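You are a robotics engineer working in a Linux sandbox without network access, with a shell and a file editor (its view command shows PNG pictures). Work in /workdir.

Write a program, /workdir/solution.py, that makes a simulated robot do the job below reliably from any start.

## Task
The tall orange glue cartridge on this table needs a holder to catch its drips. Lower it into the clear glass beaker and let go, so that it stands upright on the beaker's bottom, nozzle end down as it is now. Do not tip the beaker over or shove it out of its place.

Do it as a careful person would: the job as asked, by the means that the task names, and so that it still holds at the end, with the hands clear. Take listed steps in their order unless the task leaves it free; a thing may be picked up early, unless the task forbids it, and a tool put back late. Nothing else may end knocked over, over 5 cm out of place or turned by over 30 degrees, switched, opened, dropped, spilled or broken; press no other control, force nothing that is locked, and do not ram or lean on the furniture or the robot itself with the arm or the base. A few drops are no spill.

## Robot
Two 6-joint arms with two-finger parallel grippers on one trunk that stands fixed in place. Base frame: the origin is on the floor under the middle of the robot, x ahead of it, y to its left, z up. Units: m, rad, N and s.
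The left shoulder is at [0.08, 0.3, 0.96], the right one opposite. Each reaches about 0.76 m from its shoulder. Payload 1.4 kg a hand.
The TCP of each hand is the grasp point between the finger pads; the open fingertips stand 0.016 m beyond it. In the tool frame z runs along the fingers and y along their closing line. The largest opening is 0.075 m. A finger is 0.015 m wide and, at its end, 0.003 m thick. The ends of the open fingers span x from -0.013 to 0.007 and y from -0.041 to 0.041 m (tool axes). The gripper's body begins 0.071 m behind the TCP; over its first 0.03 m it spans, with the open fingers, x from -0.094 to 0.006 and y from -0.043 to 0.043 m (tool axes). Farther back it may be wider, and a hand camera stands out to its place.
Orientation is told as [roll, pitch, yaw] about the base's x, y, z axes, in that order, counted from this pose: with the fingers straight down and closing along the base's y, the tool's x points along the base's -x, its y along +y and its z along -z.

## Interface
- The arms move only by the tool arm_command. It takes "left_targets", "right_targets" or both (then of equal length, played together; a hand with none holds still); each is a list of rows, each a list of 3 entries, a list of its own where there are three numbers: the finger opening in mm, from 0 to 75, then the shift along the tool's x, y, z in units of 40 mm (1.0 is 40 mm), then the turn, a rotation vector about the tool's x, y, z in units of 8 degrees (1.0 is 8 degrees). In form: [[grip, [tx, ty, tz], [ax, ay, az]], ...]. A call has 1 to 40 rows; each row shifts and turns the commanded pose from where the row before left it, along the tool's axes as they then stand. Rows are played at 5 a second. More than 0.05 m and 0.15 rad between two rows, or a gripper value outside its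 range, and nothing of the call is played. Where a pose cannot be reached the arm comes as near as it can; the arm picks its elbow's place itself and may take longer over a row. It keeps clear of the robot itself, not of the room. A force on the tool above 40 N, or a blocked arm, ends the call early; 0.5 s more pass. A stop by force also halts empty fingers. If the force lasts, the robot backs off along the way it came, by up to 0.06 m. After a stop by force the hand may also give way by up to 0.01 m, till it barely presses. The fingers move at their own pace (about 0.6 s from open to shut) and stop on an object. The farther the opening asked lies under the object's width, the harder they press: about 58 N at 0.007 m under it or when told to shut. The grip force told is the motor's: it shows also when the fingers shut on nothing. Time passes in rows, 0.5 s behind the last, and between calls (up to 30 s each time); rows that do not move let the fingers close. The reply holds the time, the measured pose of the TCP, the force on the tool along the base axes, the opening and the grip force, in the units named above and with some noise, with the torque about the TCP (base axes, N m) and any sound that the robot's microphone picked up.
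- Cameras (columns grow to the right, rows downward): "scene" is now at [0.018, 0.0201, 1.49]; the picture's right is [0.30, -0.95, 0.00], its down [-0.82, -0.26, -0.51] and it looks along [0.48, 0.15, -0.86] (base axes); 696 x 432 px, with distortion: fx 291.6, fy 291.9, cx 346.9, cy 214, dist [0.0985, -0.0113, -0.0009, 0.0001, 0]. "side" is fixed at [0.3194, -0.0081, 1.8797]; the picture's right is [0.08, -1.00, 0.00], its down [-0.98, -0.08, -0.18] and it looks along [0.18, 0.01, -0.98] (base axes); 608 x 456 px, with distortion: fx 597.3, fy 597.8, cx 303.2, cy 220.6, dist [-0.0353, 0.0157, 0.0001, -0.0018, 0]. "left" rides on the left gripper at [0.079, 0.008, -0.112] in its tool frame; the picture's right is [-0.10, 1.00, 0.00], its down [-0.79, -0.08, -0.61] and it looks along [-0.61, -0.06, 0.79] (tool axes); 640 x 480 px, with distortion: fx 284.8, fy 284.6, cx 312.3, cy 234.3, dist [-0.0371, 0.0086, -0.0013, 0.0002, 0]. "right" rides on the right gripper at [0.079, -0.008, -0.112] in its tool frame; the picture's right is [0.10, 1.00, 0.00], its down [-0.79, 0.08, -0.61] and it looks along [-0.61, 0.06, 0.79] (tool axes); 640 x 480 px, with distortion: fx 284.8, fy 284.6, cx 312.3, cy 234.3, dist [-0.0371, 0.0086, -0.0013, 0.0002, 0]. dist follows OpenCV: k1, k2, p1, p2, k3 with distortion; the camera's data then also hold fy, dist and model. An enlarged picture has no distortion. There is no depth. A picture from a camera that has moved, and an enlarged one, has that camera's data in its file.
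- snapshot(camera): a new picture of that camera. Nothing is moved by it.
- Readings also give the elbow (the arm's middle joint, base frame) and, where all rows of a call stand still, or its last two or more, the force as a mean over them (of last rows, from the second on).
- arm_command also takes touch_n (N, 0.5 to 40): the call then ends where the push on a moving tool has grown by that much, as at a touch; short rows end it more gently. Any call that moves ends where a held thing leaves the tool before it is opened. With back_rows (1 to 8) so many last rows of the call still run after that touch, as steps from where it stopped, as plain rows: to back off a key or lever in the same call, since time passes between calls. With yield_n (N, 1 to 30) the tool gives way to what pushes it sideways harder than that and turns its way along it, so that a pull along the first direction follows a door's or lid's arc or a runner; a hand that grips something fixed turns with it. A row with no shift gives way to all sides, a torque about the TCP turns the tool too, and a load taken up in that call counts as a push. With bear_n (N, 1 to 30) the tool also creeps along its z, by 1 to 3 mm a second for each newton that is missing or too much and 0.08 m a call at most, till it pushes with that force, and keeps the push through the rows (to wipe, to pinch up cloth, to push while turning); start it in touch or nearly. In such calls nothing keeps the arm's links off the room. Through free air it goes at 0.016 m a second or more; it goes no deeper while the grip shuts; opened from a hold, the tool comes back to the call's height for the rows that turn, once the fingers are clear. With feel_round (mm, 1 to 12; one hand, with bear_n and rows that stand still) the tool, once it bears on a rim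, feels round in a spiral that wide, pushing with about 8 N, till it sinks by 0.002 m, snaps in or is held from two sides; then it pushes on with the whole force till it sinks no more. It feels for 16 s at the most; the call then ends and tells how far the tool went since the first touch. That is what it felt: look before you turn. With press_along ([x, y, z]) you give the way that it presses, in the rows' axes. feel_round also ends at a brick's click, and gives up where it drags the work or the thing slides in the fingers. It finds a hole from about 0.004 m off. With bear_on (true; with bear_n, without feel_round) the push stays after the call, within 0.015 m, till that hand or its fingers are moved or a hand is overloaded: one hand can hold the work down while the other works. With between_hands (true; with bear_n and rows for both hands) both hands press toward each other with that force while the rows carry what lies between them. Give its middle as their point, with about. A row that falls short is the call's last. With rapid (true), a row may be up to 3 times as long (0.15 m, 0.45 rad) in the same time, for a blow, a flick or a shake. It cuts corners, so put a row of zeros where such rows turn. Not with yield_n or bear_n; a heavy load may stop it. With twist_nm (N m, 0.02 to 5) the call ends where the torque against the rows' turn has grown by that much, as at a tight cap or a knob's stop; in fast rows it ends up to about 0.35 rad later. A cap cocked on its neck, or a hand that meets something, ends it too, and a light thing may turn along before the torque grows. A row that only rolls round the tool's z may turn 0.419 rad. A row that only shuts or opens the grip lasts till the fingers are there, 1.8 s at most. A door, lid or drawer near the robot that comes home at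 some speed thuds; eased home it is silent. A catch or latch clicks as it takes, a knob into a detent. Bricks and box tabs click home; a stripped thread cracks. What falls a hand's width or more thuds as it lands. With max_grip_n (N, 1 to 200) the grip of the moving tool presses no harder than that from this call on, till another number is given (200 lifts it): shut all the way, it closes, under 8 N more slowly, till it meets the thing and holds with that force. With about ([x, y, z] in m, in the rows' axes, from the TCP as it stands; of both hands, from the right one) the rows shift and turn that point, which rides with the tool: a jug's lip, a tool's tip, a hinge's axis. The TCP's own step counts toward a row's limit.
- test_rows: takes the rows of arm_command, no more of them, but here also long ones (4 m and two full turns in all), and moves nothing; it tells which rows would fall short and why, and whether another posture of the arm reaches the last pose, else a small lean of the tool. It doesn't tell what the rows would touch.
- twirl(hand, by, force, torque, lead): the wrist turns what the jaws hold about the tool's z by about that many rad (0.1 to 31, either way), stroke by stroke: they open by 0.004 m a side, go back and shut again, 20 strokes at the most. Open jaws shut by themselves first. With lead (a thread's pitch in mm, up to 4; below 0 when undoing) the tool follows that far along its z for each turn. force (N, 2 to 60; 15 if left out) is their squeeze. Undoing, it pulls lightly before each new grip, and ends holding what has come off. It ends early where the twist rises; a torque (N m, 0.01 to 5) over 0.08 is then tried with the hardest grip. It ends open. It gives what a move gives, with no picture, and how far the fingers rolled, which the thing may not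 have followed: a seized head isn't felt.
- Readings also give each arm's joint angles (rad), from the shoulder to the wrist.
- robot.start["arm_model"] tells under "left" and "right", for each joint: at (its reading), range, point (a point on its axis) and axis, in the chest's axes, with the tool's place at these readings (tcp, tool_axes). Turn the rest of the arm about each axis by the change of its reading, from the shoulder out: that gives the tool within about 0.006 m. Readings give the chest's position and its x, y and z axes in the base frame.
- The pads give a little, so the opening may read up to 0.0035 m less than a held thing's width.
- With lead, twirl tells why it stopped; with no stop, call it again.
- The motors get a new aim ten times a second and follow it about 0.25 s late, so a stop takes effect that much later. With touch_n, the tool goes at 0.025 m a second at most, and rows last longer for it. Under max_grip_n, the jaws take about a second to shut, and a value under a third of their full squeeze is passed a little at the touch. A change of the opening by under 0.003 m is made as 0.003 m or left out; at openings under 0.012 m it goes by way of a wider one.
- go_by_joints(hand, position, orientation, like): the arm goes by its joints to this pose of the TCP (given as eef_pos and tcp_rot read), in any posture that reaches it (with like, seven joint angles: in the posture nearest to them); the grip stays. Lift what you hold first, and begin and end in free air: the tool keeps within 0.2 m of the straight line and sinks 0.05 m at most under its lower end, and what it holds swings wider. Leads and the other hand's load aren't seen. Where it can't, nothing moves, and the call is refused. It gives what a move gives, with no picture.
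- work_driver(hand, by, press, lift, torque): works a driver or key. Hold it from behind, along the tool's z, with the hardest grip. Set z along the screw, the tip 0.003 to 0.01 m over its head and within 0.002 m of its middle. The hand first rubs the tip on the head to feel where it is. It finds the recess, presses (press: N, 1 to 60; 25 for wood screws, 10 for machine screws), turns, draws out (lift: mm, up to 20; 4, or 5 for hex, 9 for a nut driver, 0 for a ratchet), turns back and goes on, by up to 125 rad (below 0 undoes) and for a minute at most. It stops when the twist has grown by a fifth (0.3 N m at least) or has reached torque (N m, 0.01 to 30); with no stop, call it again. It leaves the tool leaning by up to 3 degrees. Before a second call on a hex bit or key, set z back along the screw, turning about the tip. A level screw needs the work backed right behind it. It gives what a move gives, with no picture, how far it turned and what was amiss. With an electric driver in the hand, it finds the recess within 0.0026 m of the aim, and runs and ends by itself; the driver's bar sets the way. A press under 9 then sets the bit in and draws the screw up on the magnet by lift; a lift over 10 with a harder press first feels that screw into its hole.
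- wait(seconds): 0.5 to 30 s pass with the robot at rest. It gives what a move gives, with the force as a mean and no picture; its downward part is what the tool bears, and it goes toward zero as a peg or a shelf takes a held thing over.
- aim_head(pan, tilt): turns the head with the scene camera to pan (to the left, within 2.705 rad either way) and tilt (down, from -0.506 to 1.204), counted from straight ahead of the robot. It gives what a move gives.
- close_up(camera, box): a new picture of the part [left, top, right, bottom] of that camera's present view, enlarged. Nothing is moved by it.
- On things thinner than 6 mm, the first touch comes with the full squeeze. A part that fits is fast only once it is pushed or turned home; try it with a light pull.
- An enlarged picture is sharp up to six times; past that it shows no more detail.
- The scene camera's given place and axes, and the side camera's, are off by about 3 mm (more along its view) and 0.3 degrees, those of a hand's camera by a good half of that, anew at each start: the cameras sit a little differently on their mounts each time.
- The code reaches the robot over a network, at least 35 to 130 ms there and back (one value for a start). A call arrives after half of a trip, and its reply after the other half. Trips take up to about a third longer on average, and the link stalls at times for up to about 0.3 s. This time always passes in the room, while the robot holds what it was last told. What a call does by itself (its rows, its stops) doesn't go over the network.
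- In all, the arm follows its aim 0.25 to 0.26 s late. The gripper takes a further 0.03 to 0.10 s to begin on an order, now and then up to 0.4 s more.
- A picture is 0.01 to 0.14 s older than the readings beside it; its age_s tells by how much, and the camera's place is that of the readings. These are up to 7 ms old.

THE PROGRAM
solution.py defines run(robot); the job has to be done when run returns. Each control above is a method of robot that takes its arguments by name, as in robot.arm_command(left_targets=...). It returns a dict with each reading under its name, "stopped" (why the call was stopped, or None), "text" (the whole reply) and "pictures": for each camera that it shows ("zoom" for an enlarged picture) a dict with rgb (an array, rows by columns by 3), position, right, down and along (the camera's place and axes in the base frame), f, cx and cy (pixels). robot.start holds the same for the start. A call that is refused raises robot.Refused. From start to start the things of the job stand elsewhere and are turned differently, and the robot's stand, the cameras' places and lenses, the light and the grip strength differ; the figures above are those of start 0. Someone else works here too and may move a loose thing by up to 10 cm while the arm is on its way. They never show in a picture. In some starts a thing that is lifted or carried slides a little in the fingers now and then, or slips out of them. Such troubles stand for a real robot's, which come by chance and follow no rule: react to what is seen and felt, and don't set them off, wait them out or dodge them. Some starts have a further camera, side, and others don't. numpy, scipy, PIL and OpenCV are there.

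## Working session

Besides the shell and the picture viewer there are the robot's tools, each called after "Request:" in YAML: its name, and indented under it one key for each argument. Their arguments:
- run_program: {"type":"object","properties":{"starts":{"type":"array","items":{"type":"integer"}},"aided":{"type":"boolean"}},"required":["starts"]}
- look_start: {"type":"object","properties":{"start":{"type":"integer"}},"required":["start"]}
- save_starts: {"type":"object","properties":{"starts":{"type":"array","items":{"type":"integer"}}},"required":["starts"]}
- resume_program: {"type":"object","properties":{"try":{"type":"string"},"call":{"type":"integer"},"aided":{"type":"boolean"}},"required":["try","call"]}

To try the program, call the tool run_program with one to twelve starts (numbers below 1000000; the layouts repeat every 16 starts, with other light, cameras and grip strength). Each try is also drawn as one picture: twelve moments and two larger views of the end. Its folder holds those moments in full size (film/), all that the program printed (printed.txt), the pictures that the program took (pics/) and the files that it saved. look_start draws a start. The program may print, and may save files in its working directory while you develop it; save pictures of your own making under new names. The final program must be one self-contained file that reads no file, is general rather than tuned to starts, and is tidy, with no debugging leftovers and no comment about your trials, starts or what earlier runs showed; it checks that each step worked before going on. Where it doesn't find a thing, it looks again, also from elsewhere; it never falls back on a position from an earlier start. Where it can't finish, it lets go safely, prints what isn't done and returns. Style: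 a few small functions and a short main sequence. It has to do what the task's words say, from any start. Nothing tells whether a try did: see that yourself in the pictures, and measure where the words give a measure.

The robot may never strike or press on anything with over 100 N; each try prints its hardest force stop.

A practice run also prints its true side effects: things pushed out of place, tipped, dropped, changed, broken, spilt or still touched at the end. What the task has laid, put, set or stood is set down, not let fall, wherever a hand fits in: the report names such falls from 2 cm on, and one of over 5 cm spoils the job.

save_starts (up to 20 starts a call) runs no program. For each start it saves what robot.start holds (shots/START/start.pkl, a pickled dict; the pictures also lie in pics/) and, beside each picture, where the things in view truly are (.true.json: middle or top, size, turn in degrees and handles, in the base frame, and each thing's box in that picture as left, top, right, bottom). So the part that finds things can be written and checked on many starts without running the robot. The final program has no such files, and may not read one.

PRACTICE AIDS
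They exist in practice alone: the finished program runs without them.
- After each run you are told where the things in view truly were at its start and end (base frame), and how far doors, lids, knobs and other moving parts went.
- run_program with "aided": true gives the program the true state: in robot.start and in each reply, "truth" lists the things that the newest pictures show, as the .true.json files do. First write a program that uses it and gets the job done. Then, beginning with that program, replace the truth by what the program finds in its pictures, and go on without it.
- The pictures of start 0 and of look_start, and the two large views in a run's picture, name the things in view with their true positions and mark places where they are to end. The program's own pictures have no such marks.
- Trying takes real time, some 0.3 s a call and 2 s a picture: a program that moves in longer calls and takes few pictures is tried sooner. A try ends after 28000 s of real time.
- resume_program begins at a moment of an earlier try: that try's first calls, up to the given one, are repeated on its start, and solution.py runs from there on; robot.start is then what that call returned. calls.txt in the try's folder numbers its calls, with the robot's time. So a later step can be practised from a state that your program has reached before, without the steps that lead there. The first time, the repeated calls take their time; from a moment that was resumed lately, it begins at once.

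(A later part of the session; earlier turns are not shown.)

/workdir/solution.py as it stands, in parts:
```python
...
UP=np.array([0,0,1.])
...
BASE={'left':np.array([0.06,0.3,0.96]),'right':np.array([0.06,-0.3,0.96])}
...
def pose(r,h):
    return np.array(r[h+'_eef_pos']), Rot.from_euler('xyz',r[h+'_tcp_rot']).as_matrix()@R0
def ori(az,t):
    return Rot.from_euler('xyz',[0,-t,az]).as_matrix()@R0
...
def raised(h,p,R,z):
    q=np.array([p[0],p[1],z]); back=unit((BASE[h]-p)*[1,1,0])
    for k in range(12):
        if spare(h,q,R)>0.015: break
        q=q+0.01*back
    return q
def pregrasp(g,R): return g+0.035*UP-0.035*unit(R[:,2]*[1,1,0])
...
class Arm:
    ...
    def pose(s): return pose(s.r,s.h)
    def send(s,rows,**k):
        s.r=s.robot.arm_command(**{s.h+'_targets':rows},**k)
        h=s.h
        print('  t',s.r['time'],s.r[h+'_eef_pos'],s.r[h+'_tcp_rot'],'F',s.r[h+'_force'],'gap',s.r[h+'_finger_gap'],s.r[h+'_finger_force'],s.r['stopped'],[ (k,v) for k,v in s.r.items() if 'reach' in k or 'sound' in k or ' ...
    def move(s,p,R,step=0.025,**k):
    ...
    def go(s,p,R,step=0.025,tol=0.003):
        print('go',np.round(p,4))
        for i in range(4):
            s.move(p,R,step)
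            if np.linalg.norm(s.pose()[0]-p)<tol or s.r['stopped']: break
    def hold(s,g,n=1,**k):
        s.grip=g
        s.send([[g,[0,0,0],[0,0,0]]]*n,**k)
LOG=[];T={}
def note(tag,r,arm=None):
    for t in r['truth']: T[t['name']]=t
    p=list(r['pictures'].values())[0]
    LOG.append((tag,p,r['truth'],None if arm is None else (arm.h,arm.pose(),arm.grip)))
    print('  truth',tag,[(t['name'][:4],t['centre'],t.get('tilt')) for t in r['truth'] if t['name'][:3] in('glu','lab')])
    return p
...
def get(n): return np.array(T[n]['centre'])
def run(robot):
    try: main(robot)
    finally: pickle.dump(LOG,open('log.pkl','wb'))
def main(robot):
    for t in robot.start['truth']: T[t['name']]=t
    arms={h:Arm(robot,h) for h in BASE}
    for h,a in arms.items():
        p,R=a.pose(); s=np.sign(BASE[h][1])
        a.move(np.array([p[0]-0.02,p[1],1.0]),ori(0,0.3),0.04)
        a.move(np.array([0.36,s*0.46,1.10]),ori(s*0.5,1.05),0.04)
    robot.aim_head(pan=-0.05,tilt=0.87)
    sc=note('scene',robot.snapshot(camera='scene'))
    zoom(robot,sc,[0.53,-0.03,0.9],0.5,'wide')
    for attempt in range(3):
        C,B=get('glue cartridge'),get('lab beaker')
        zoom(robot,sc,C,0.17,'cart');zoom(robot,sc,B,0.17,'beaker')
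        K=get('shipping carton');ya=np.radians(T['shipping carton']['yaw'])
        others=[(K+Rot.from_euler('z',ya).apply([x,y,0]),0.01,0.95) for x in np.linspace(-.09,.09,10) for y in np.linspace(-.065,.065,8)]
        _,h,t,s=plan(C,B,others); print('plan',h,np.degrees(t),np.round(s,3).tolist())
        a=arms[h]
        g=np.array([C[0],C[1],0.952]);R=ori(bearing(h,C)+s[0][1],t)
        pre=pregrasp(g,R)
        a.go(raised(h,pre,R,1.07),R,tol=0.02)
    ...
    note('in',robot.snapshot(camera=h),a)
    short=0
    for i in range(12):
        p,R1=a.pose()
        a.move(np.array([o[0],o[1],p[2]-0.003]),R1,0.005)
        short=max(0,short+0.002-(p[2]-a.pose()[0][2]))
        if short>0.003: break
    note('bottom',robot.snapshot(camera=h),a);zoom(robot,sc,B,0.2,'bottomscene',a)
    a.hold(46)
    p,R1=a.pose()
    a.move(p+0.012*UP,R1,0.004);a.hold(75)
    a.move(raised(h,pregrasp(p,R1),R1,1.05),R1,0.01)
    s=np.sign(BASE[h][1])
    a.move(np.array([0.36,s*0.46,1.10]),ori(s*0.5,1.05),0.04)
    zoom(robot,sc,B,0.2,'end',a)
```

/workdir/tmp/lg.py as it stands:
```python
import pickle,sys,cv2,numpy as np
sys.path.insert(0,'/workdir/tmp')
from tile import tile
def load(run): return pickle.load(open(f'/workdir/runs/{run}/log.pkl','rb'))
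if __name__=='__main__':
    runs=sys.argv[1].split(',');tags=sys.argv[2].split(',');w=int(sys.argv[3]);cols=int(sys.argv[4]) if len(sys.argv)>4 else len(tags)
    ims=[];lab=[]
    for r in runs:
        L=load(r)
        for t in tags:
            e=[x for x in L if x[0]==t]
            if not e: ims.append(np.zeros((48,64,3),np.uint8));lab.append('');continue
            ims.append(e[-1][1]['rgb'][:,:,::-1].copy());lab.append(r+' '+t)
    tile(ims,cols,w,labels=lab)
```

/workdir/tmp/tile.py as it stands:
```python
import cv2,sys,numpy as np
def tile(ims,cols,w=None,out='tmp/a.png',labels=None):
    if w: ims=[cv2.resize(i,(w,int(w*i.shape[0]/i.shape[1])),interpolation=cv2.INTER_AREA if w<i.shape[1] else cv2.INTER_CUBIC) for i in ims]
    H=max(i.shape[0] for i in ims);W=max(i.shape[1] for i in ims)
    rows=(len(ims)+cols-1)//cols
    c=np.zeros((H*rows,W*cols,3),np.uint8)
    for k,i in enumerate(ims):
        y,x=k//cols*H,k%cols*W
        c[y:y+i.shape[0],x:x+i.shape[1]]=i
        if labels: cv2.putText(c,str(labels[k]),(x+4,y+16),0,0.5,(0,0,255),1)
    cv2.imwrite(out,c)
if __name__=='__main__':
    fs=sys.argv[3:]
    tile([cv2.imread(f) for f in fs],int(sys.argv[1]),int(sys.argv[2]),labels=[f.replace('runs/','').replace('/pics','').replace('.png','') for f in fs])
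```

View /workdir/tmp/a.png

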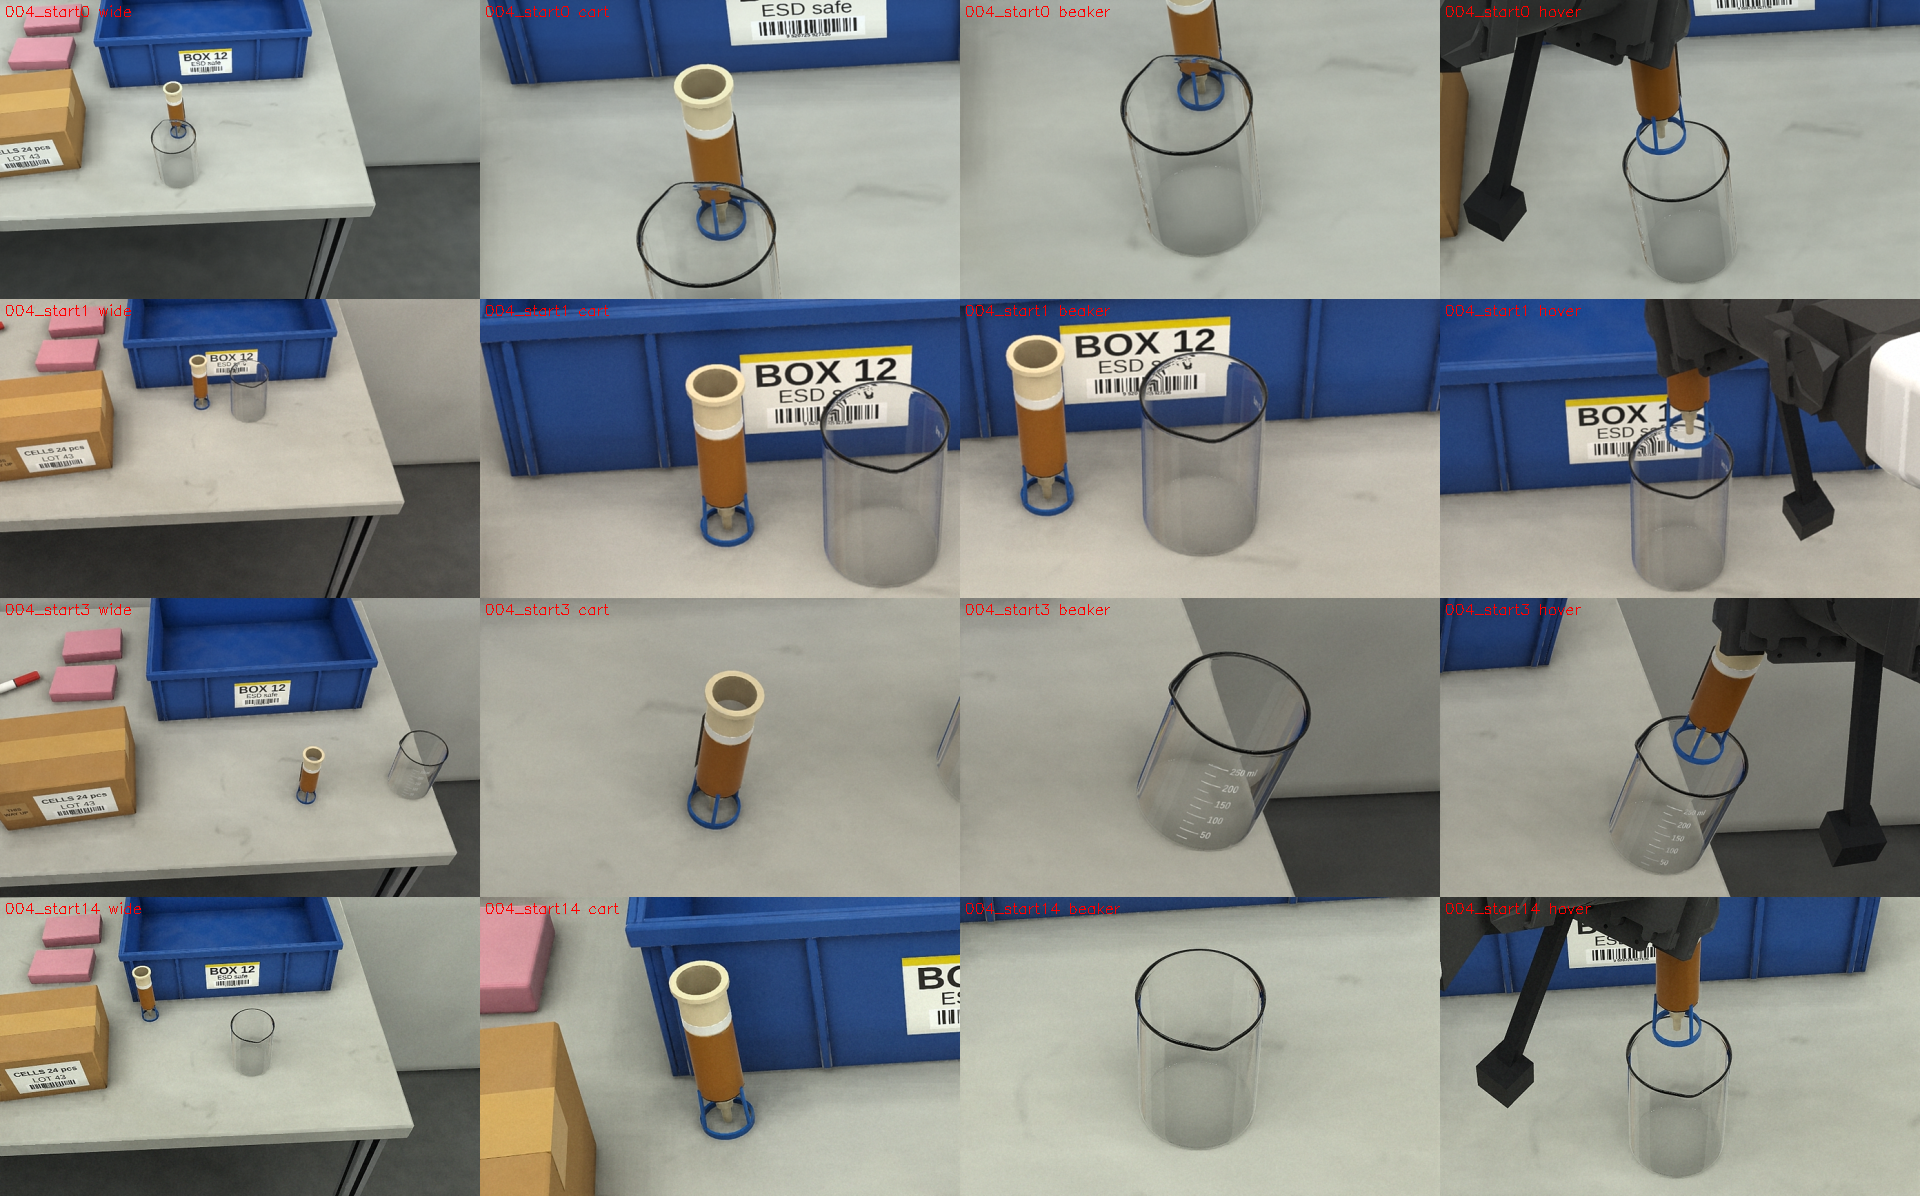

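```bash
cd /workdir; cat > tmp/prof.py <<'E'
import sys; sys.path.insert(0,'tmp')
from lg import *
from scipy.optimize import least_squares
def proj(p,X):
    d=X-p['position'];z=d@p['along'];x=d@p['right']/z;y=d@p['down']/z
    k1,k2,p1,p2,k3=p.get('dist',np.zeros(5));r2=x*x+y*y;s=1+r2*(k1+r2*(k2+r2*k3))
    return np.stack([p['cx']+p['f']*(x*s+2*p1*x*y+p2*(r2+2*x*x)),p['cy']+p.get('fy',p['f'])*(y*s+p1*(r2+2*y*y)+2*p2*x*y)],-1)
if __name__=='__main__':
    ims=[]
    for run,tag in(('004_start14','pre'),('004_start1','lifted'),('004_start3','pre')):
        e=[x for x in load(run) if x[0]==tag][-1];p=e[1]
        im=cv2.resize(p['rgb'][0:300,230:400,::-1],None,fx=3.5,fy=3.5,interpolation=cv2.INTER_CUBIC)
        im=np.clip(255*(im/255.)**0.7,0,255).astype(np.uint8);ims.append(im)
    tile(ims,3)
    e=[x for x in load('004_start14') if x[0]=='cart'][-1];p=e[1]
    im=p['rgb'][:,:,::-1].copy()
    c=np.array([0.661,0.133,0.85]);print(proj(p,c),proj(p,c+[0,0,.11]))
    cv2.imwrite('tmp/b.png',cv2.resize(im[70:370,250:430],None,fx=3,fy=3,interpolation=cv2.INTER_CUBIC))
    tile(ims[:2]+[cv2.imread('tmp/b.png')],3)
E
python3 tmp/prof.py
```

```text
[366.25727264 315.77669935] [324.44238979 112.20647901]
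```

View /workdir/tmp/a.png

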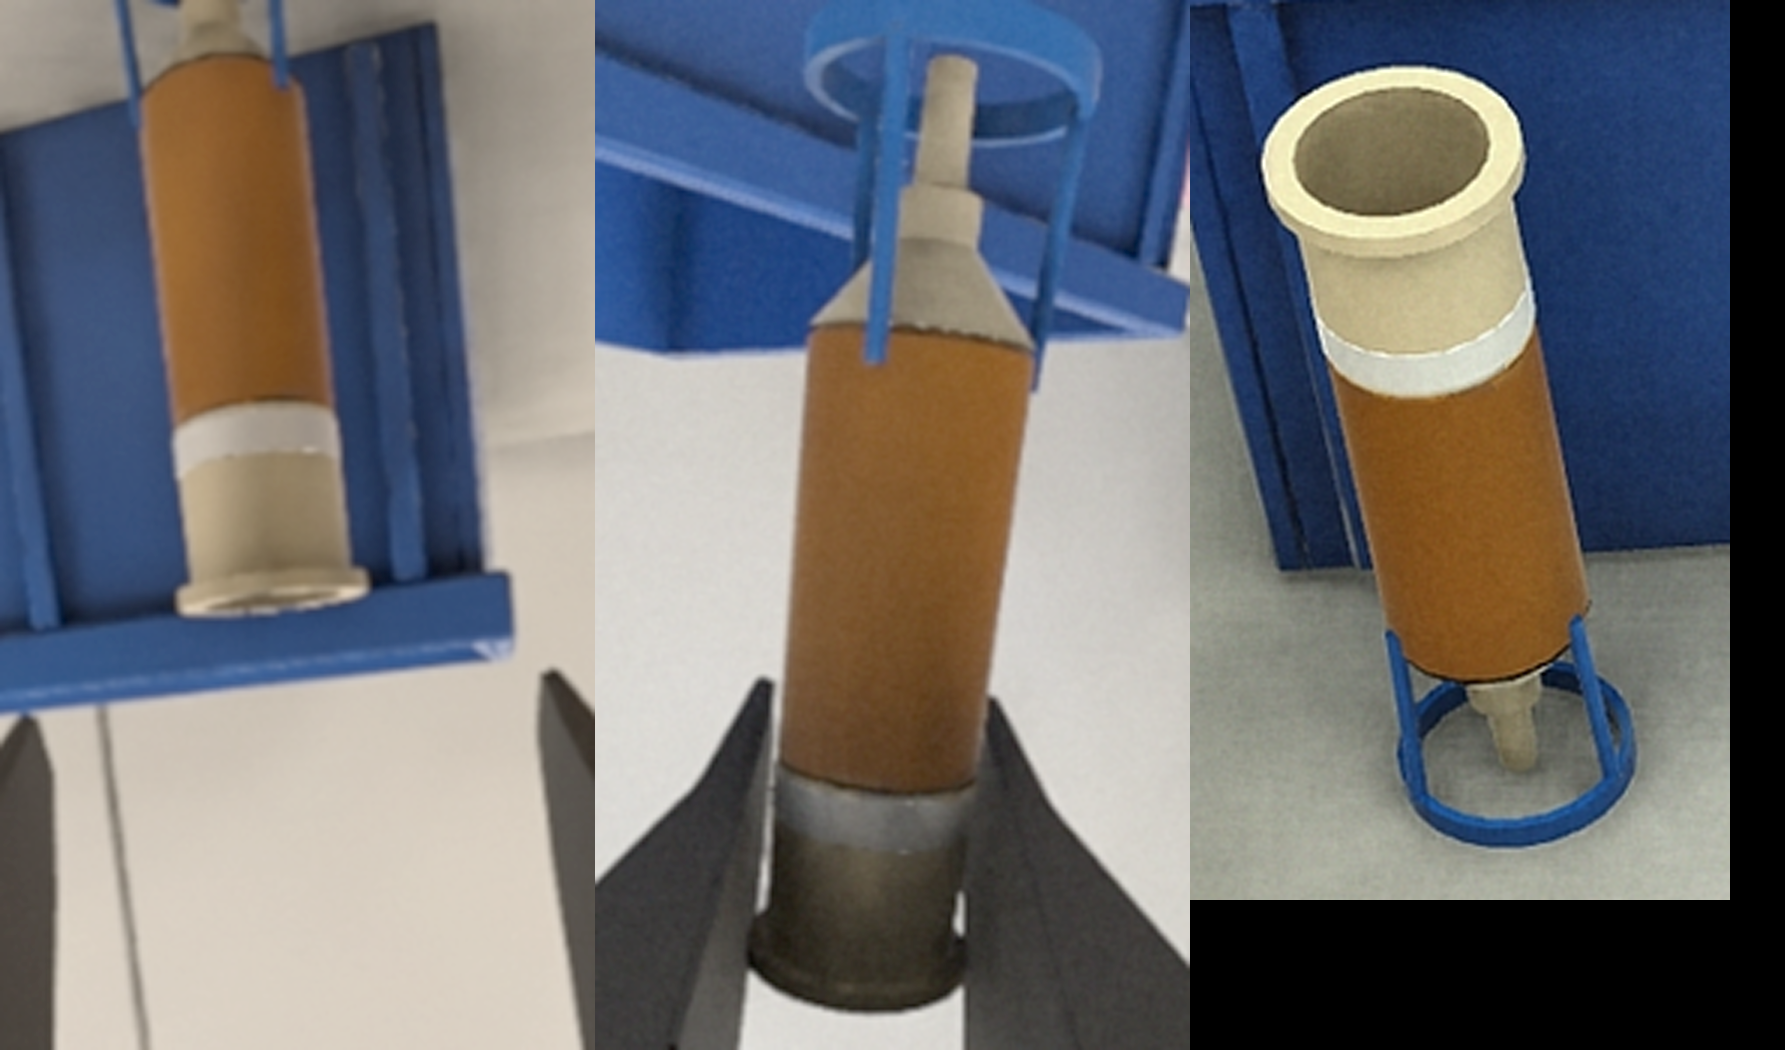

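```bash
cd /workdir; cp solution.py tmp/aided1.py; python3 - <<'E'
s=open('tmp/aided1.py').read()
s=s[:s.index('def run(robot):')]+'''
def run(robot):
    out=[]
    for h in BASE:
        a=Arm(robot,h);p,R=a.pose(); s=np.sign(BASE[h][1])
        a.move(np.array([p[0]-0.02,p[1],1.0]),ori(0,0.3),0.04)
        for tgt in ([0.45,s*0.25,1.12],[0.66,s*0.25,1.12]):
            a.move(np.array(tgt),ori(0,1.2),0.04)
            rec=[]
            def step(d,w,n):
                a.send([[75,list(np.array(d)/0.04/n),list(np.array(w)/np.radians(8)/n)]]*n)
                rec.append((d,w,n,a.r[h+'_joint angles'],a.pose()))
            step([0,0,0],[0,0,0],1)
            for d,w in(([-0.04,0,0],[0,0,0]),([0,0.04,0],[0,0,0.1]),([0,0,-0.04],[0,0,0])):
                d=np.array(d);w=np.array(w)
                step(d,w,4);step(-d,-w,4)
                for k in range(5): step(d/8,w/8,1)
                step(-d*5/8,-w*5/8,3)
            out.append((h,rec))
        a.move(np.array([0.36,s*0.46,1.10]),ori(s*0.5,1.05),0.04)
    pickle.dump((robot.start['arm_model'],out),open('fric.pkl','wb'))
'''
s=s.replace("        print('  t',","        if 0: print('  t',")
open('solution.py','w').write(s)
E
```

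```text
(no output)
```

Request:
run_program:
  starts: [0,1,3,14,21]

```text
start 0: the program ran to its end; ended at 113 s after 108 calls; force stops 0; side effects: none; picture: runs/005_start0/film.png
truly, at the start (base frame, m): glue cartridge middle [0.625, 0.078, 0.905], turned 23.0 degrees; lab beaker middle [0.533, 0.075, 0.897], turned -153.0 degrees; shipping carton middle [0.61, 0.35, 0.9], turned -84.0 degrees
truly, at the end (base frame, m): glue cartridge middle [0.625, 0.078, 0.905], turned 23.0 degrees; lab beaker middle [0.533, 0.075, 0.897], turned -153.0 degrees; shipping carton middle [0.61, 0.35, 0.9], turned -84.0 degrees; component reel middle [0.589, 0.754, 0.858], turned -91.0 degrees

start 1: the program ran to its end; ended at 120 s after 108 calls; force stops 0; side effects: none; picture: runs/005_start1/film.png
truly, at the start (base frame, m): glue cartridge middle [0.698, 0.037, 0.905], turned 93.0 degrees; lab beaker middle [0.676, -0.054, 0.897], turned 6.0 degrees; shipping carton middle [0.61, 0.3, 0.9], turned -84.0 degrees; component reel middle [0.589, 0.704, 0.858], turned -91.0 degrees
truly, at the end (base frame, m): glue cartridge middle [0.698, 0.037, 0.905], turned 93.0 degrees; lab beaker middle [0.676, -0.054, 0.897], turned 6.0 degrees; shipping carton middle [0.61, 0.3, 0.9], turned -84.0 degrees; component reel middle [0.589, 0.704, 0.858], turned -91.0 degrees

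start 3: the program ran to its end; ended at 113 s after 108 calls; force stops 0; side effects: none; picture: runs/005_start3/film.png
truly, at the start (base frame, m): glue cartridge middle [0.466, -0.134, 0.905], turned 141.0 degrees; lab beaker middle [0.484, -0.308, 0.897], turned -107.0 degrees; shipping carton middle [0.51, 0.25, 0.9], turned -84.0 degrees; component reel middle [0.489, 0.654, 0.858], turned -91.0 degrees; foam pad middle [0.75, 0.27, 0.863]
truly, at the end (base frame, m): glue cartridge middle [0.466, -0.134, 0.905], turned 141.0 degrees; lab beaker middle [0.484, -0.308, 0.897], turned -107.0 degrees; shipping carton middle [0.51, 0.25, 0.9], turned -84.0 degrees; component reel middle [0.489, 0.654, 0.858], turned -91.0 degrees

start 14: the program ran to its end; ended at 116 s after 108 calls; force stops 0; side effects: none; picture: runs/005_start14/film.png
truly, at the start (base frame, m): glue cartridge middle [0.661, 0.133, 0.905], turned 95.0 degrees; lab beaker middle [0.541, -0.051, 0.897], turned 10.0 degrees; shipping carton middle [0.56, 0.3, 0.9], turned -84.0 degrees
truly, at the end (base frame, m): glue cartridge middle [0.661, 0.133, 0.905], turned 95.0 degrees; lab beaker middle [0.541, -0.051, 0.897], turned 10.0 degrees; shipping carton middle [0.56, 0.3, 0.9], turned -84.0 degrees; component reel middle [0.539, 0.704, 0.858], turned -91.0 degrees

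start 21: the program ran to its end; ended at 115 s after 108 calls; force stops 0; side effects: none; picture: runs/005_start21/film.png
truly, at the start (base frame, m): glue cartridge middle [0.601, 0.066, 0.905], turned 155.0 degrees; lab beaker middle [0.601, -0.191, 0.897], turned -62.0 degrees; shipping carton middle [0.56, 0.3, 0.9], turned -84.0 degrees
truly, at the end (base frame, m): glue cartridge middle [0.601, 0.066, 0.905], turned 155.0 degrees; lab beaker middle [0.601, -0.191, 0.897], turned -62.0 degrees; shipping carton middle [0.56, 0.3, 0.9], turned -84.0 degrees; component reel middle [0.539, 0.704, 0.858], turned -91.0 degrees
```

```bash
cd /workdir; cat > tmp/fric.py <<'E'
import pickle,numpy as np
from scipy.spatial.transform import Rotation as Rot
np.set_printoptions(linewidth=200,suppress=True,precision=4)
J6=[0,1,3,4,5,6]
def fk(m,q):
    R=np.eye(3);t=np.array([0,0,0.96]);ax=[];pt=[]
    for j in J6:
        a=np.array(m['axis'][j]);a/=np.linalg.norm(a);p=np.array(m['point'][j])
        ax.append(R@a);pt.append(t+R@p)
        Rj=Rot.from_rotvec(a*(q[j]-m['at'][j])).as_matrix()
        t=t+R@(p-Rj@p);R=R@Rj
    P=t+R@m['tcp'];ax=np.array(ax)
    return P,R@np.array(m['tool_axes']).T,np.vstack([np.cross(ax,P-pt).T,ax.T])
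def ik(m,q,P,R):
    q=np.array(q,float)
    for i in range(10):
        p,r,J=fk(m,q);q[J6]+=np.linalg.solve(J,np.r_[P-p,Rot.from_matrix(R@r.T).as_rotvec()])
    return q
if __name__=='__main__':
  for s in(0,1,3,14,21):
    M,out=pickle.load(open(f'runs/005_start{s}/fric.pkl','rb'))
    for k,(h,rec) in enumerate(out):
        m=M[h];q0=rec[0][3];P,R,_=fk(m,q0)
        E=[];err=np.linalg.norm(P-rec[0][4][0]);qp=np.array(q0);qm=qp
        for d,w,n,q,ps in rec[1:]:
            for i in range(n):
                P=P+R@np.array(d)/n;R=R@Rot.from_rotvec(np.array(w)/n).as_matrix()
            qc=ik(m,q,P,R);E.append((qc-q)[J6])
            if s==1 and k==0: print(n,'dcmd',((qc-qp)[J6]*1000).round().astype(int),'dmeas',((q-qm)[J6]*1000).round().astype(int),'lag',(E[-1]*1000).round().astype(int))
            qp=qc;qm=np.array(q)
        print(s,h,k,'fk err',round(err,4),'half range',np.ptp(E,axis=0)/2)
E
python3 tmp/fric.py
```

```text
0 left 0 fk err 0.0004 half range [0.0058 0.012  0.0154 0.0146 0.0088 0.0082]
0 left 1 fk err 0.0003 half range [0.005  0.0169 0.0214 0.0126 0.0089 0.0079]
0 right 2 fk err 0.0006 half range [0.0061 0.0102 0.015  0.016  0.0084 0.0085]
0 right 3 fk err 0.0006 half range [0.0061 0.0181 0.0251 0.0187 0.0098 0.0097]
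4 dcmd [ -11   84 -210  126  -10   -4] dmeas [  -9   66 -194  110   -2   -3] lag [ -2  18 -16  16  -8  -1]
4 dcmd [  11  -84  210 -126   10    4] dmeas [   3  -66  194 -111    2    0] lag [6 0 0 1 0 3]
1 dcmd [ -1  10 -25  15  -1  -1] dmeas [ 2  0 -5  1  0  0] lag [  3  10 -20  15  -1   2]
1 dcmd [ -1  10 -25  15  -1  -1] dmeas [  0   5 -28  11   0   0] lag [  1  15 -18  20  -3   2]
1 dcmd [ -1  10 -26  16  -1  -1] dmeas [  0  10 -23  12   0   0] lag [  0  15 -20  23  -4   1]
1 dcmd [ -1  10 -26  16  -1  -1] dmeas [  0   9 -26  18   0   0] lag [ -2  16 -20  21  -5   1]
1 dcmd [ -1  11 -26  16  -1  -1] dmeas [  0  12 -30  17   0   0] lag [ -3  15 -17  20  -7   0]
3 dcmd [  7 -51 129 -78   7   3] dmeas [  0 -36 110 -56   0   0] lag [ 4  0  2 -2  0  3]
4 dcmd [-141  -18    8    3 -131 -152] dmeas [-139  -18    7   -2 -131 -151] lag [2 0 3 3 0 2]
4 dcmd [141  16  -3  -6 131 152] dmeas [134   2   0   0 119 142] lag [ 9 14  0 -3 12 12]
1 dcmd [-17  -4   3   0 -16 -19] dmeas [-9 -2  0 -1 -4 -9] lag [ 1 12  3 -2  0  2]
1 dcmd [-17  -3   2   0 -16 -19] dmeas [-17   2   0   0 -17 -19] lag [ 0  7  5 -2  1  2]
1 dcmd [-18  -3   2   0 -16 -19] dmeas [-18   0   0   0 -16 -14] lag [ 1  4  6 -2  1 -3]
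1 dcmd [-18  -2   1   0 -16 -19] dmeas [-15  -2   4  -2 -14 -21] lag [-2  4  4  0 -2 -1]
1 dcmd [-18  -2   1   1 -16 -19] dmeas [-27   0   0   2 -23 -19] lag [ 8  2  4 -1  5 -1]
3 dcmd [88 13 -6 -2 82 95] dmeas [86  2  0 -2 77 82] lag [ 9 13 -2 -1  9 12]
4 dcmd [  37 -125   15  113   34   14] dmeas [  38 -112   12   91   37   14] lag [ 8  1  1 21  6 12]
4 dcmd [ -37  125  -15 -113  -34  -14] dmeas [-31 112  -4 -82 -26  -4] lag [  2  13 -10 -10  -2   2]
1 dcmd [  4 -16   3  13   4   1] dmeas [ 3 -2  0  1  0  2] lag [ 3 -1 -7  2  2  2]
1 dcmd [  4 -16   3  14   4   2] dmeas [  2 -16   0   4   0   0] lag [ 5 -1 -4 11  6  3]
1 dcmd [  4 -16   2  14   4   2] dmeas [  0 -15   0  12   0   0] lag [10 -2 -2 13 10  5]
1 dcmd [  4 -16   2  14   4   2] dmeas [  5 -14   0  12   1   0] lag [ 9 -3  0 15 13  6]
1 dcmd [  5 -16   2  14   4   2] dmeas [  7 -16   0  14   7   0] lag [ 7 -3  2 15 10  8]
3 dcmd [-22  79 -12 -69 -20  -8] dmeas [-15  56   0 -43  -8  -2] lag [  0  20 -10 -10  -2   2]
1 left 0 fk err 0.0005 half range [0.0063 0.0118 0.0135 0.0169 0.0105 0.0074]
1 left 1 fk err 0.0003 half range [0.0059 0.0179 0.0177 0.013  0.0085 0.0078]
1 right 2 fk err 0.0003 half range [0.0067 0.014  0.0176 0.0113 0.0075 0.0063]
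1 right 3 fk err 0.0008 half range [0.005  0.0212 0.0256 0.0139 0.0062 0.0067]
3 left 0 fk err 0.0004 half range [0.0073 0.0094 0.0149 0.0155 0.0092 0.0098]
3 left 1 fk err 0.001 half range [0.0067 0.0181 0.0171 0.0148 0.0098 0.0098]
3 right 2 fk err 0.0005 half range [0.009  0.0112 0.0148 0.0147 0.013  0.0077]
3 right 3 fk err 0.0009 half range [0.005  0.0166 0.0146 0.0117 0.0074 0.0086]
14 left 0 fk err 0.0006 half range [0.0055 0.0086 0.0131 0.0143 0.0071 0.0068]
14 left 1 fk err 0.0003 half range [0.0045 0.0154 0.0116 0.008  0.0066 0.0072]
14 right 2 fk err 0.0004 half range [0.0064 0.0107 0.015  0.0156 0.0089 0.0079]
14 right 3 fk err 0.0008 half range [0.0047 0.0169 0.0384 0.0216 0.0083 0.0087]
21 left 0 fk err 0.0004 half range [0.0082 0.01   0.0139 0.0127 0.0092 0.0063]
21 left 1 fk err 0.0005 half range [0.0066 0.0204 0.0234 0.0178 0.0085 0.0072]
21 right 2 fk err 0.0007 half range [0.0075 0.0096 0.014  0.0136 0.0088 0.0079]
21 right 3 fk err 0.0004 half range [0.0051 0.0169 0.0169 0.0149 0.007  0.0086]
```

```bash
cd /workdir; python3 - <<'E'
s=open('tmp/aided1.py').read()
s=s.replace("""    a.hold(46)
    p,R1=a.pose()
    a.move(p+0.012*UP,R1,0.004);a.hold(75)
    a.move(raised(h,pregrasp(p,R1),R1,1.05),R1,0.01)
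""","""    a.hold(43)
    p,R1=a.pose()
    a.move(raised(h,pregrasp(p,R1),R1,1.05),R1,0.01)
""").replace("0.952])","0.955])")
s=s.replace("        print('  t',","        FULL.append(s.r['text'])\n        if s.r['stopped']: print('  t',").replace("LOG=[];","FULL=[];LOG=[];")
s=s.replace("print('go',np.round(p,4))","pass")
s=s.replace("    print('  truth',tag,","    if tag in ('pre','held','lifted','over','bottom','end','lost'): print(tag,arm.r['time'],arm.pose()[0],arm.r[arm.h+'_finger_gap'],")
s=s.replace("finally: pickle.dump(LOG,open('log.pkl','wb'))","finally: pickle.dump(LOG,open('log.pkl','wb'));pickle.dump(FULL,open('full.pkl','wb'))")
s=s.replace("[(t['name'][:4],t['centre'],t.get('tilt')) for t in r['truth'] if t['name'][:3] in('glu','lab')]","[(t['centre'],t.get('tilt')) for t in r['truth'] if t['name'][:3] in('glu',)]")
open('solution.py','w').write(s);open('tmp/aided2.py','w').write(s)
E
```

```text
(no output)
```

Request:
run_program:
  starts: [2,4,5,6,7,8,9,10,11,12,13,15]
  aided: true

```text
start 2: the program ran to its end; ended at 48 s after 49 calls; force stops 0; side effects: none; picture: runs/006_start2/film.png
truly, at the start (base frame, m): glue cartridge middle [0.486, 0.092, 0.905], turned 54.0 degrees; lab beaker middle [0.524, -0.109, 0.897], turned 158.0 degrees; shipping carton middle [0.61, 0.3, 0.9], turned -84.0 degrees; component reel middle [0.589, 0.704, 0.858], turned -91.0 degrees
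truly, at the end (base frame, m): glue cartridge middle [0.528, -0.111, 0.909], turned 35.0 degrees; lab beaker middle [0.524, -0.109, 0.897], turned 158.0 degrees; shipping carton middle [0.61, 0.3, 0.9], turned -84.0 degrees; component reel middle [0.589, 0.704, 0.858], turned -91.0 degrees
plan right 59.99999999999999 [[0.08, 0.0, 0.115, 0.068], [0.08, 0.0, 0.113, 0.068]]
pre 16.6 [0.4608 0.0694 0.9929] 0.075 [([0.486, 0.092, 0.905], 0)]
held 23.2 [0.488  0.0917 0.9552] 0.0308 [([0.485, 0.093, 0.905], 0)]
lifted 27.6 [0.4858 0.0916 1.0878] 0.0308 [([0.485, 0.092, 1.037], 1)]
over 31.1 [ 0.5236 -0.1071  1.071 ] 0.0308 [([0.521, -0.105, 1.022], 1)]
bottom 41.2 [ 0.5283 -0.1129  0.9579] 0.0308 [([0.527, -0.112, 0.909], 1)]
end 47.5 [ 0.3616 -0.4598  1.1071] 0.0428 [([0.528, -0.111, 0.909], 0)]

start 4: the program ran to its end; ended at 48 s after 48 calls; force stops 0; side effects: none; picture: runs/006_start4/film.png
truly, at the start (base frame, m): glue cartridge middle [0.425, 0.098, 0.905], turned 48.0 degrees; lab beaker middle [0.46, -0.06, 0.897], turned 155.0 degrees; shipping carton middle [0.56, 0.35, 0.9], turned -84.0 degrees
truly, at the end (base frame, m): glue cartridge middle [0.465, -0.063, 0.909], turned 21.0 degrees; lab beaker middle [0.46, -0.06, 0.897], turned 155.0 degrees; shipping carton middle [0.56, 0.35, 0.9], turned -84.0 degrees; component reel middle [0.539, 0.754, 0.858], turned -91.0 degrees
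plan right 59.99999999999999 [[0.08, 0.0, 0.151, 0.052], [0.08, 0.0, 0.138, 0.068]]
pre 17.9 [0.4008 0.0732 0.9889] 0.075 [([0.425, 0.098, 0.905], 0)]
held 23.2 [0.4267 0.0999 0.9581] 0.0314 [([0.422, 0.1, 0.906], 4)]
lifted 27.7 [0.4246 0.098  1.079 ] 0.0314 [([0.42, 0.098, 1.026], 4)]
over 31.7 [ 0.4599 -0.0606  1.0744] 0.0314 [([0.456, -0.061, 1.023], 3)]
bottom 41.4 [ 0.4662 -0.058   0.9611] 0.0314 [([0.464, -0.059, 0.91], 4)]
end 47.8 [ 0.359  -0.4619  1.1053] 0.0434 [([0.465, -0.063, 0.909], 0)]

start 5: the program ran to its end; ended at 50 s after 53 calls; force stops 0; side effects: none; picture: runs/006_start5/film.png
truly, at the start (base frame, m): glue cartridge middle [0.601, 0.066, 0.905], turned 155.0 degrees; lab beaker middle [0.601, -0.191, 0.897], turned -62.0 degrees; shipping carton middle [0.56, 0.3, 0.9], turned -84.0 degrees
truly, at the end (base frame, m): glue cartridge middle [0.61, -0.197, 0.909], turned 133.0 degrees; lab beaker middle [0.602, -0.194, 0.897], turned -63.0 degrees; shipping carton middle [0.56, 0.3, 0.9], turned -84.0 degrees; component reel middle [0.539, 0.704, 0.858], turned -91.0 degrees
plan right 59.99999999999999 [[0.08, 0.0, 0.045, 0.068], [0.08, 0.0, 0.075, 0.068]]
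pre 17.2 [0.5716 0.0469 0.9877] 0.0749 [([0.601, 0.066, 0.905], 0)]
held 23.0 [0.6012 0.067  0.9553] 0.0315 [([0.605, 0.06, 0.905], 1)]
lifted 26.3 [0.5784 0.0506 1.0709] 0.0315 [([0.581, 0.045, 1.02], 2)]
over 31.3 [ 0.6004 -0.1899  1.0695] 0.0315 [([0.6, -0.188, 1.021], 2)]
bottom 43.3 [ 0.6049 -0.1936  0.9567] 0.0312 [([0.607, -0.195, 0.91], 3)]
end 49.8 [ 0.3606 -0.4601  1.1026] 0.0434 [([0.61, -0.197, 0.909], 0)]

start 6: the program ran to its end; ended at 47 s after 49 calls; force stops 0; side effects: none; picture: runs/006_start6/film.png
truly, at the start (base frame, m): glue cartridge middle [0.526, 0.074, 0.905], turned 180.0 degrees; lab beaker middle [0.522, -0.079, 0.897], turned 43.0 degrees; shipping carton middle [0.56, 0.3, 0.9], turned -84.0 degrees
truly, at the end (base frame, m): glue cartridge middle [0.528, -0.079, 0.909], turned 166.0 degrees; lab beaker middle [0.525, -0.081, 0.897], turned 42.0 degrees; shipping carton middle [0.56, 0.3, 0.9], turned -84.0 degrees; component reel middle [0.539, 0.704, 0.858], turned -91.0 degrees
plan right 59.99999999999999 [[0.08, 0.0, 0.098, 0.044], [0.08, 0.0, 0.105, 0.068]]
pre 16.2 [0.4979 0.0519 0.9929] 0.075 [([0.526, 0.074, 0.905], 0)]
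held 21.4 [0.5288 0.0768 0.9591] 0.0305 [([0.528, 0.072, 0.906], 3)]
lifted 26.8 [0.5252 0.0735 1.0821] 0.0305 [([0.525, 0.069, 1.028], 3)]
over 30.5 [ 0.5214 -0.0792  1.0711] 0.0305 [([0.519, -0.079, 1.021], 3)]
bottom 40.6 [ 0.5271 -0.0784  0.9597] 0.0305 [([0.526, -0.08, 0.91], 3)]
end 47.2 [ 0.3578 -0.4603  1.1049] 0.0425 [([0.528, -0.079, 0.909], 0)]

start 7: the program ran to its end; ended at 49 s after 51 calls; force stops 0; side effects: none; picture: runs/006_start7/film.png
truly, at the start (base frame, m): glue cartridge middle [0.594, 0.081, 0.905], turned -140.0 degrees; lab beaker middle [0.4, -0.087, 0.897], turned 112.0 degrees; shipping carton middle [0.51, 0.3, 0.9], turned -84.0 degrees; component reel middle [0.489, 0.704, 0.858], turned -91.0 degrees; foam pad middle [0.75, 0.32, 0.863]
truly, at the end (base frame, m): glue cartridge middle [0.407, -0.088, 0.909], turned -133.0 degrees; lab beaker middle [0.4, -0.087, 0.897], turned 112.0 degrees; shipping carton middle [0.51, 0.3, 0.9], turned -84.0 degrees; component reel middle [0.489, 0.704, 0.858], turned -91.0 degrees; marker pen middle [0.707, 0.55, 0.859], turned -60.0 degrees
plan right 59.99999999999999 [[0.078, -0.175, 0.04, 0.042], [0.08, 0.0, 0.18, 0.068]]
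pre 17.9 [0.5617 0.0666 0.991 ] 0.0751 [([0.594, 0.081, 0.905], 0)]
held 23.9 [0.5951 0.0802 0.952 ] 0.031 [([0.595, 0.08, 0.905], 1)]
lifted 27.5 [0.5643 0.0572 1.0732] 0.0307 [([0.566, 0.055, 1.026], 2)]
over 31.9 [ 0.3986 -0.0869  1.0739] 0.0307 [([0.399, -0.087, 1.029], 2)]
bottom 42.1 [ 0.4029 -0.086   0.9545] 0.0307 [([0.404, -0.087, 0.91], 3)]
end 48.8 [ 0.3554 -0.4594  1.0989] 0.0426 [([0.407, -0.088, 0.909], 0)]

start 8: the program ran to its end; ended at 50 s after 51 calls; force stops 0; side effects: none; picture: runs/006_start8/film.png
truly, at the start (base frame, m): glue cartridge middle [0.575, 0.062, 0.905], turned 45.0 degrees; lab beaker middle [0.621, -0.092, 0.897], turned -102.0 degrees; shipping carton middle [0.61, 0.35, 0.9], turned -84.0 degrees
truly, at the end (base frame, m): glue cartridge middle [0.632, -0.093, 0.909], turned 30.0 degrees; lab beaker middle [0.624, -0.093, 0.897], turned -102.0 degrees; shipping carton middle [0.61, 0.35, 0.9], turned -84.0 degrees; component reel middle [0.589, 0.754, 0.858], turned -91.0 degrees
plan right 65.0 [[0.08, 0.0, 0.085, 0.047], [0.08, 0.0, 0.058, 0.056]]
pre 16.2 [0.544  0.0412 0.9929] 0.075 [([0.575, 0.062, 0.905], 0)]
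held 21.6 [0.576  0.0628 0.9549] 0.0304 [([0.58, 0.055, 0.905], 0)]
lifted 27.3 [0.5751 0.0623 1.0757] 0.0304 [([0.58, 0.054, 1.025], 1)]
over 32.0 [ 0.6209 -0.0924  1.0725] 0.0304 [([0.623, -0.096, 1.023], 0)]
bottom 43.0 [ 0.6212 -0.0874  0.9576] 0.0304 [([0.625, -0.094, 0.909], 1)]
end 49.7 [ 0.3597 -0.4617  1.1015] 0.0424 [([0.632, -0.093, 0.909], 0)]

start 9: the program ran to its end; ended at 46 s after 50 calls; force stops 0; side effects: none; picture: runs/006_start9/film.png
truly, at the start (base frame, m): glue cartridge middle [0.468, 0.056, 0.905], turned 43.0 degrees; lab beaker middle [0.547, -0.118, 0.897], turned -48.0 degrees; shipping carton middle [0.56, 0.3, 0.9], turned -84.0 degrees
truly, at the end (base frame, m): glue cartridge middle [0.553, -0.119, 0.909], turned 22.0 degrees; lab beaker middle [0.547, -0.118, 0.897], turned -49.0 degrees; shipping carton middle [0.56, 0.3, 0.9], turned -84.0 degrees; component reel middle [0.539, 0.704, 0.858], turned -91.0 degrees
plan right 59.99999999999999 [[0.08, 0.0, 0.149, 0.068], [0.08, 0.0, 0.1, 0.068]]
pre 16.4 [0.4421 0.0342 0.9899] 0.075 [([0.468, 0.056, 0.905], 0)]
held 21.4 [0.4684 0.0592 0.9573] 0.0312 [([0.467, 0.057, 0.906], 2)]
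lifted 25.7 [0.4672 0.0535 1.0814] 0.0312 [([0.465, 0.053, 1.029], 2)]
over 30.5 [ 0.5464 -0.118   1.0743] 0.0312 [([0.544, -0.117, 1.024], 1)]
bottom 40.0 [ 0.5534 -0.1178  0.9591] 0.0312 [([0.552, -0.118, 0.909], 2)]
end 46.0 [ 0.3589 -0.4602  1.1055] 0.0431 [([0.553, -0.119, 0.909], 0)]

start 10: the program ran to its end; ended at 53 s after 53 calls; force stops 0; side effects: none; picture: runs/006_start10/film.png
truly, at the start (base frame, m): glue cartridge middle [0.517, 0.125, 0.905], turned -12.0 degrees; lab beaker middle [0.537, -0.067, 0.897], turned -106.0 degrees; shipping carton middle [0.56, 0.3, 0.9], turned -84.0 degrees
truly, at the end (base frame, m): glue cartridge middle [0.547, -0.069, 0.909], turned -50.0 degrees; lab beaker middle [0.537, -0.067, 0.897], turned -106.0 degrees; shipping carton middle [0.56, 0.3, 0.9], turned -84.0 degrees; component reel middle [0.539, 0.704, 0.858], turned -91.0 degrees; marker pen middle [0.698, 0.55, 0.859], turned -60.0 degrees
plan right 59.99999999999999 [[0.076, 0.349, 0.062, 0.04], [0.08, 0.0, 0.091, 0.068]]
pre 18.7 [0.4992 0.0949 0.9858] 0.0749 [([0.517, 0.125, 0.905], 0)]
held 25.5 [0.5175 0.1265 0.9557] 0.0304 [([0.524, 0.121, 0.905], 0)]
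lifted 29.1 [0.5014 0.1111 1.0726] 0.0304 [([0.506, 0.108, 1.021], 1)]
over 33.5 [ 0.5378 -0.0675  1.0714] 0.0304 [([0.54, -0.068, 1.023], 1)]
bottom 45.6 [ 0.5365 -0.0649  0.9569] 0.0304 [([0.541, -0.068, 0.91], 2)]
end 52.5 [ 0.3589 -0.4609  1.0979] 0.0433 [([0.547, -0.069, 0.909], 0)]

start 11: the program ran to its end; ended at 49 s after 50 calls; force stops 0; side effects: none; picture: runs/006_start11/film.png
truly, at the start (base frame, m): glue cartridge middle [0.659, 0.025, 0.905], turned 30.0 degrees; lab beaker middle [0.541, -0.13, 0.897], turned -7.0 degrees; shipping carton middle [0.56, 0.25, 0.9], turned -84.0 degrees; component reel middle [0.539, 0.654, 0.858], turned -91.0 degrees
truly, at the end (base frame, m): glue cartridge middle [0.551, -0.132, 0.909], turned 30.0 degrees; lab beaker middle [0.549, -0.13, 0.897], turned -9.0 degrees; shipping carton middle [0.56, 0.25, 0.9], turned -84.0 degrees; component reel middle [0.539, 0.654, 0.858], turned -91.0 degrees
plan right 70.0 [[0.078, -0.175, 0.049, 0.044], [0.08, 0.0, 0.148, 0.044]]
pre 17.4 [0.6252 0.0138 0.9884] 0.075 [([0.659, 0.025, 0.905], 0)]
held 24.3 [0.6609 0.0244 0.956 ] 0.0298 [([0.663, 0.014, 0.905], 0)]
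lifted 28.8 [0.6408 0.0139 1.0832] 0.0298 [([0.643, 0.004, 1.031], 1)]
over 32.9 [ 0.5396 -0.1296  1.0745] 0.0298 [([0.539, -0.134, 1.025], 1)]
bottom 42.5 [ 0.5449 -0.1238  0.9629] 0.0298 [([0.547, -0.132, 0.914], 2)]
end 49.0 [ 0.3591 -0.4595  1.1035] 0.0429 [([0.551, -0.132, 0.909], 0)]

start 12: the program ran to its end; ended at 47 s after 48 calls; force stops 0; side effects: none; picture: runs/006_start12/film.png
truly, at the start (base frame, m): glue cartridge middle [0.405, 0.087, 0.905], turned 101.0 degrees; lab beaker middle [0.537, -0.089, 0.897], turned 130.0 degrees; shipping carton middle [0.51, 0.3, 0.9], turned -84.0 degrees; foam pad middle [0.75, 0.32, 0.863]; component reel middle [0.489, 0.704, 0.858], turned -91.0 degrees
truly, at the end (base frame, m): glue cartridge middle [0.541, -0.092, 0.909], turned 74.0 degrees; lab beaker middle [0.537, -0.091, 0.897], turned 128.0 degrees; shipping carton middle [0.51, 0.3, 0.9], turned -84.0 degrees; component reel middle [0.489, 0.704, 0.858], turned -91.0 degrees
plan right 59.99999999999999 [[0.08, 0.0, 0.17, 0.068], [0.08, 0.0, 0.098, 0.068]]
pre 17.0 [0.3808 0.0616 0.988 ] 0.0751 [([0.405, 0.087, 0.905], 0)]
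held 22.2 [0.4062 0.0887 0.9567] 0.0307 [([0.411, 0.082, 0.905], 0)]
lifted 26.3 [0.4039 0.0873 1.0814] 0.0307 [([0.409, 0.08, 1.029], 1)]
over 30.9 [ 0.537  -0.0888  1.0736] 0.0307 [([0.538, -0.09, 1.024], 1)]
bottom 40.2 [ 0.5382 -0.0875  0.9587] 0.0307 [([0.54, -0.091, 0.909], 0)]
end 46.5 [ 0.3586 -0.4602  1.104 ] 0.0429 [([0.541, -0.092, 0.909], 0)]

start 13: the program ran to its end; ended at 47 s after 51 calls; force stops 0; side effects: none; picture: runs/006_start13/film.png
truly, at the start (base frame, m): glue cartridge middle [0.443, 0.104, 0.905], turned 164.0 degrees; lab beaker middle [0.513, -0.05, 0.897], turned 132.0 degrees; shipping carton middle [0.51, 0.3, 0.9], turned -84.0 degrees; component reel middle [0.489, 0.704, 0.858], turned -91.0 degrees; foam pad middle [0.75, 0.32, 0.863]
truly, at the end (base frame, m): glue cartridge middle [0.518, -0.049, 0.909], turned 146.0 degrees; lab beaker middle [0.513, -0.05, 0.897], turned 132.0 degrees; shipping carton middle [0.51, 0.3, 0.9], turned -84.0 degrees; component reel middle [0.489, 0.704, 0.858], turned -91.0 degrees; marker pen middle [0.707, 0.55, 0.859], turned -60.0 degrees
plan right 59.99999999999999 [[0.08, 0.0, 0.136, 0.055], [0.08, 0.0, 0.102, 0.068]]
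pre 16.4 [0.4191 0.0793 0.9892] 0.0749 [([0.443, 0.104, 0.905], 0)]
held 22.9 [0.4451 0.1049 0.9563] 0.0312 [([0.443, 0.104, 0.905], 0)]
lifted 27.1 [0.4424 0.1022 1.0835] 0.0312 [([0.441, 0.102, 1.032], 1)]
over 30.9 [ 0.5122 -0.0509  1.0704] 0.0312 [([0.508, -0.05, 1.02], 1)]
bottom 40.4 [ 0.5194 -0.0481  0.9587] 0.0312 [([0.518, -0.05, 0.909], 1)]
end 46.8 [ 0.3557 -0.4598  1.1063] 0.0433 [([0.518, -0.049, 0.909], 0)]

start 15: the program ran to its end; ended at 49 s after 51 calls; force stops 0; side effects: none; picture: runs/006_start15/film.png
truly, at the start (base frame, m): glue cartridge middle [0.534, 0.118, 0.905], turned 145.0 degrees; lab beaker middle [0.592, -0.127, 0.897], turned 124.0 degrees; shipping carton middle [0.61, 0.35, 0.9], turned -84.0 degrees
truly, at the end (base frame, m): glue cartridge middle [0.595, -0.128, 0.909], turned 122.0 degrees; lab beaker middle [0.592, -0.127, 0.897], turned 124.0 degrees; shipping carton middle [0.61, 0.35, 0.9], turned -84.0 degrees; component reel middle [0.589, 0.754, 0.858], turned -91.0 degrees
plan right 59.99999999999999 [[0.08, 0.0, 0.065, 0.068], [0.08, 0.0, 0.069, 0.068]]
pre 16.8 [0.5073 0.0947 0.9891] 0.075 [([0.534, 0.118, 0.905], 0)]
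held 22.8 [0.5354 0.1207 0.9577] 0.0306 [([0.534, 0.118, 0.905], 0)]
lifted 28.1 [0.5255 0.11   1.0885] 0.0306 [([0.525, 0.108, 1.036], 0)]
over 33.2 [ 0.5918 -0.1272  1.071 ] 0.0306 [([0.589, -0.127, 1.021], 0)]
bottom 42.9 [ 0.5977 -0.1262  0.9578] 0.0306 [([0.595, -0.127, 0.909], 0)]
end 49.1 [ 0.3577 -0.4629  1.102 ] 0.0426 [([0.595, -0.128, 0.909], 0)]
```

```bash
cd /workdir; python3 tmp/lg.py 006_start7,006_start10,006_start11 cart,pre,lifted,bottom,bottomscene 384
```

```text
(no output)
```

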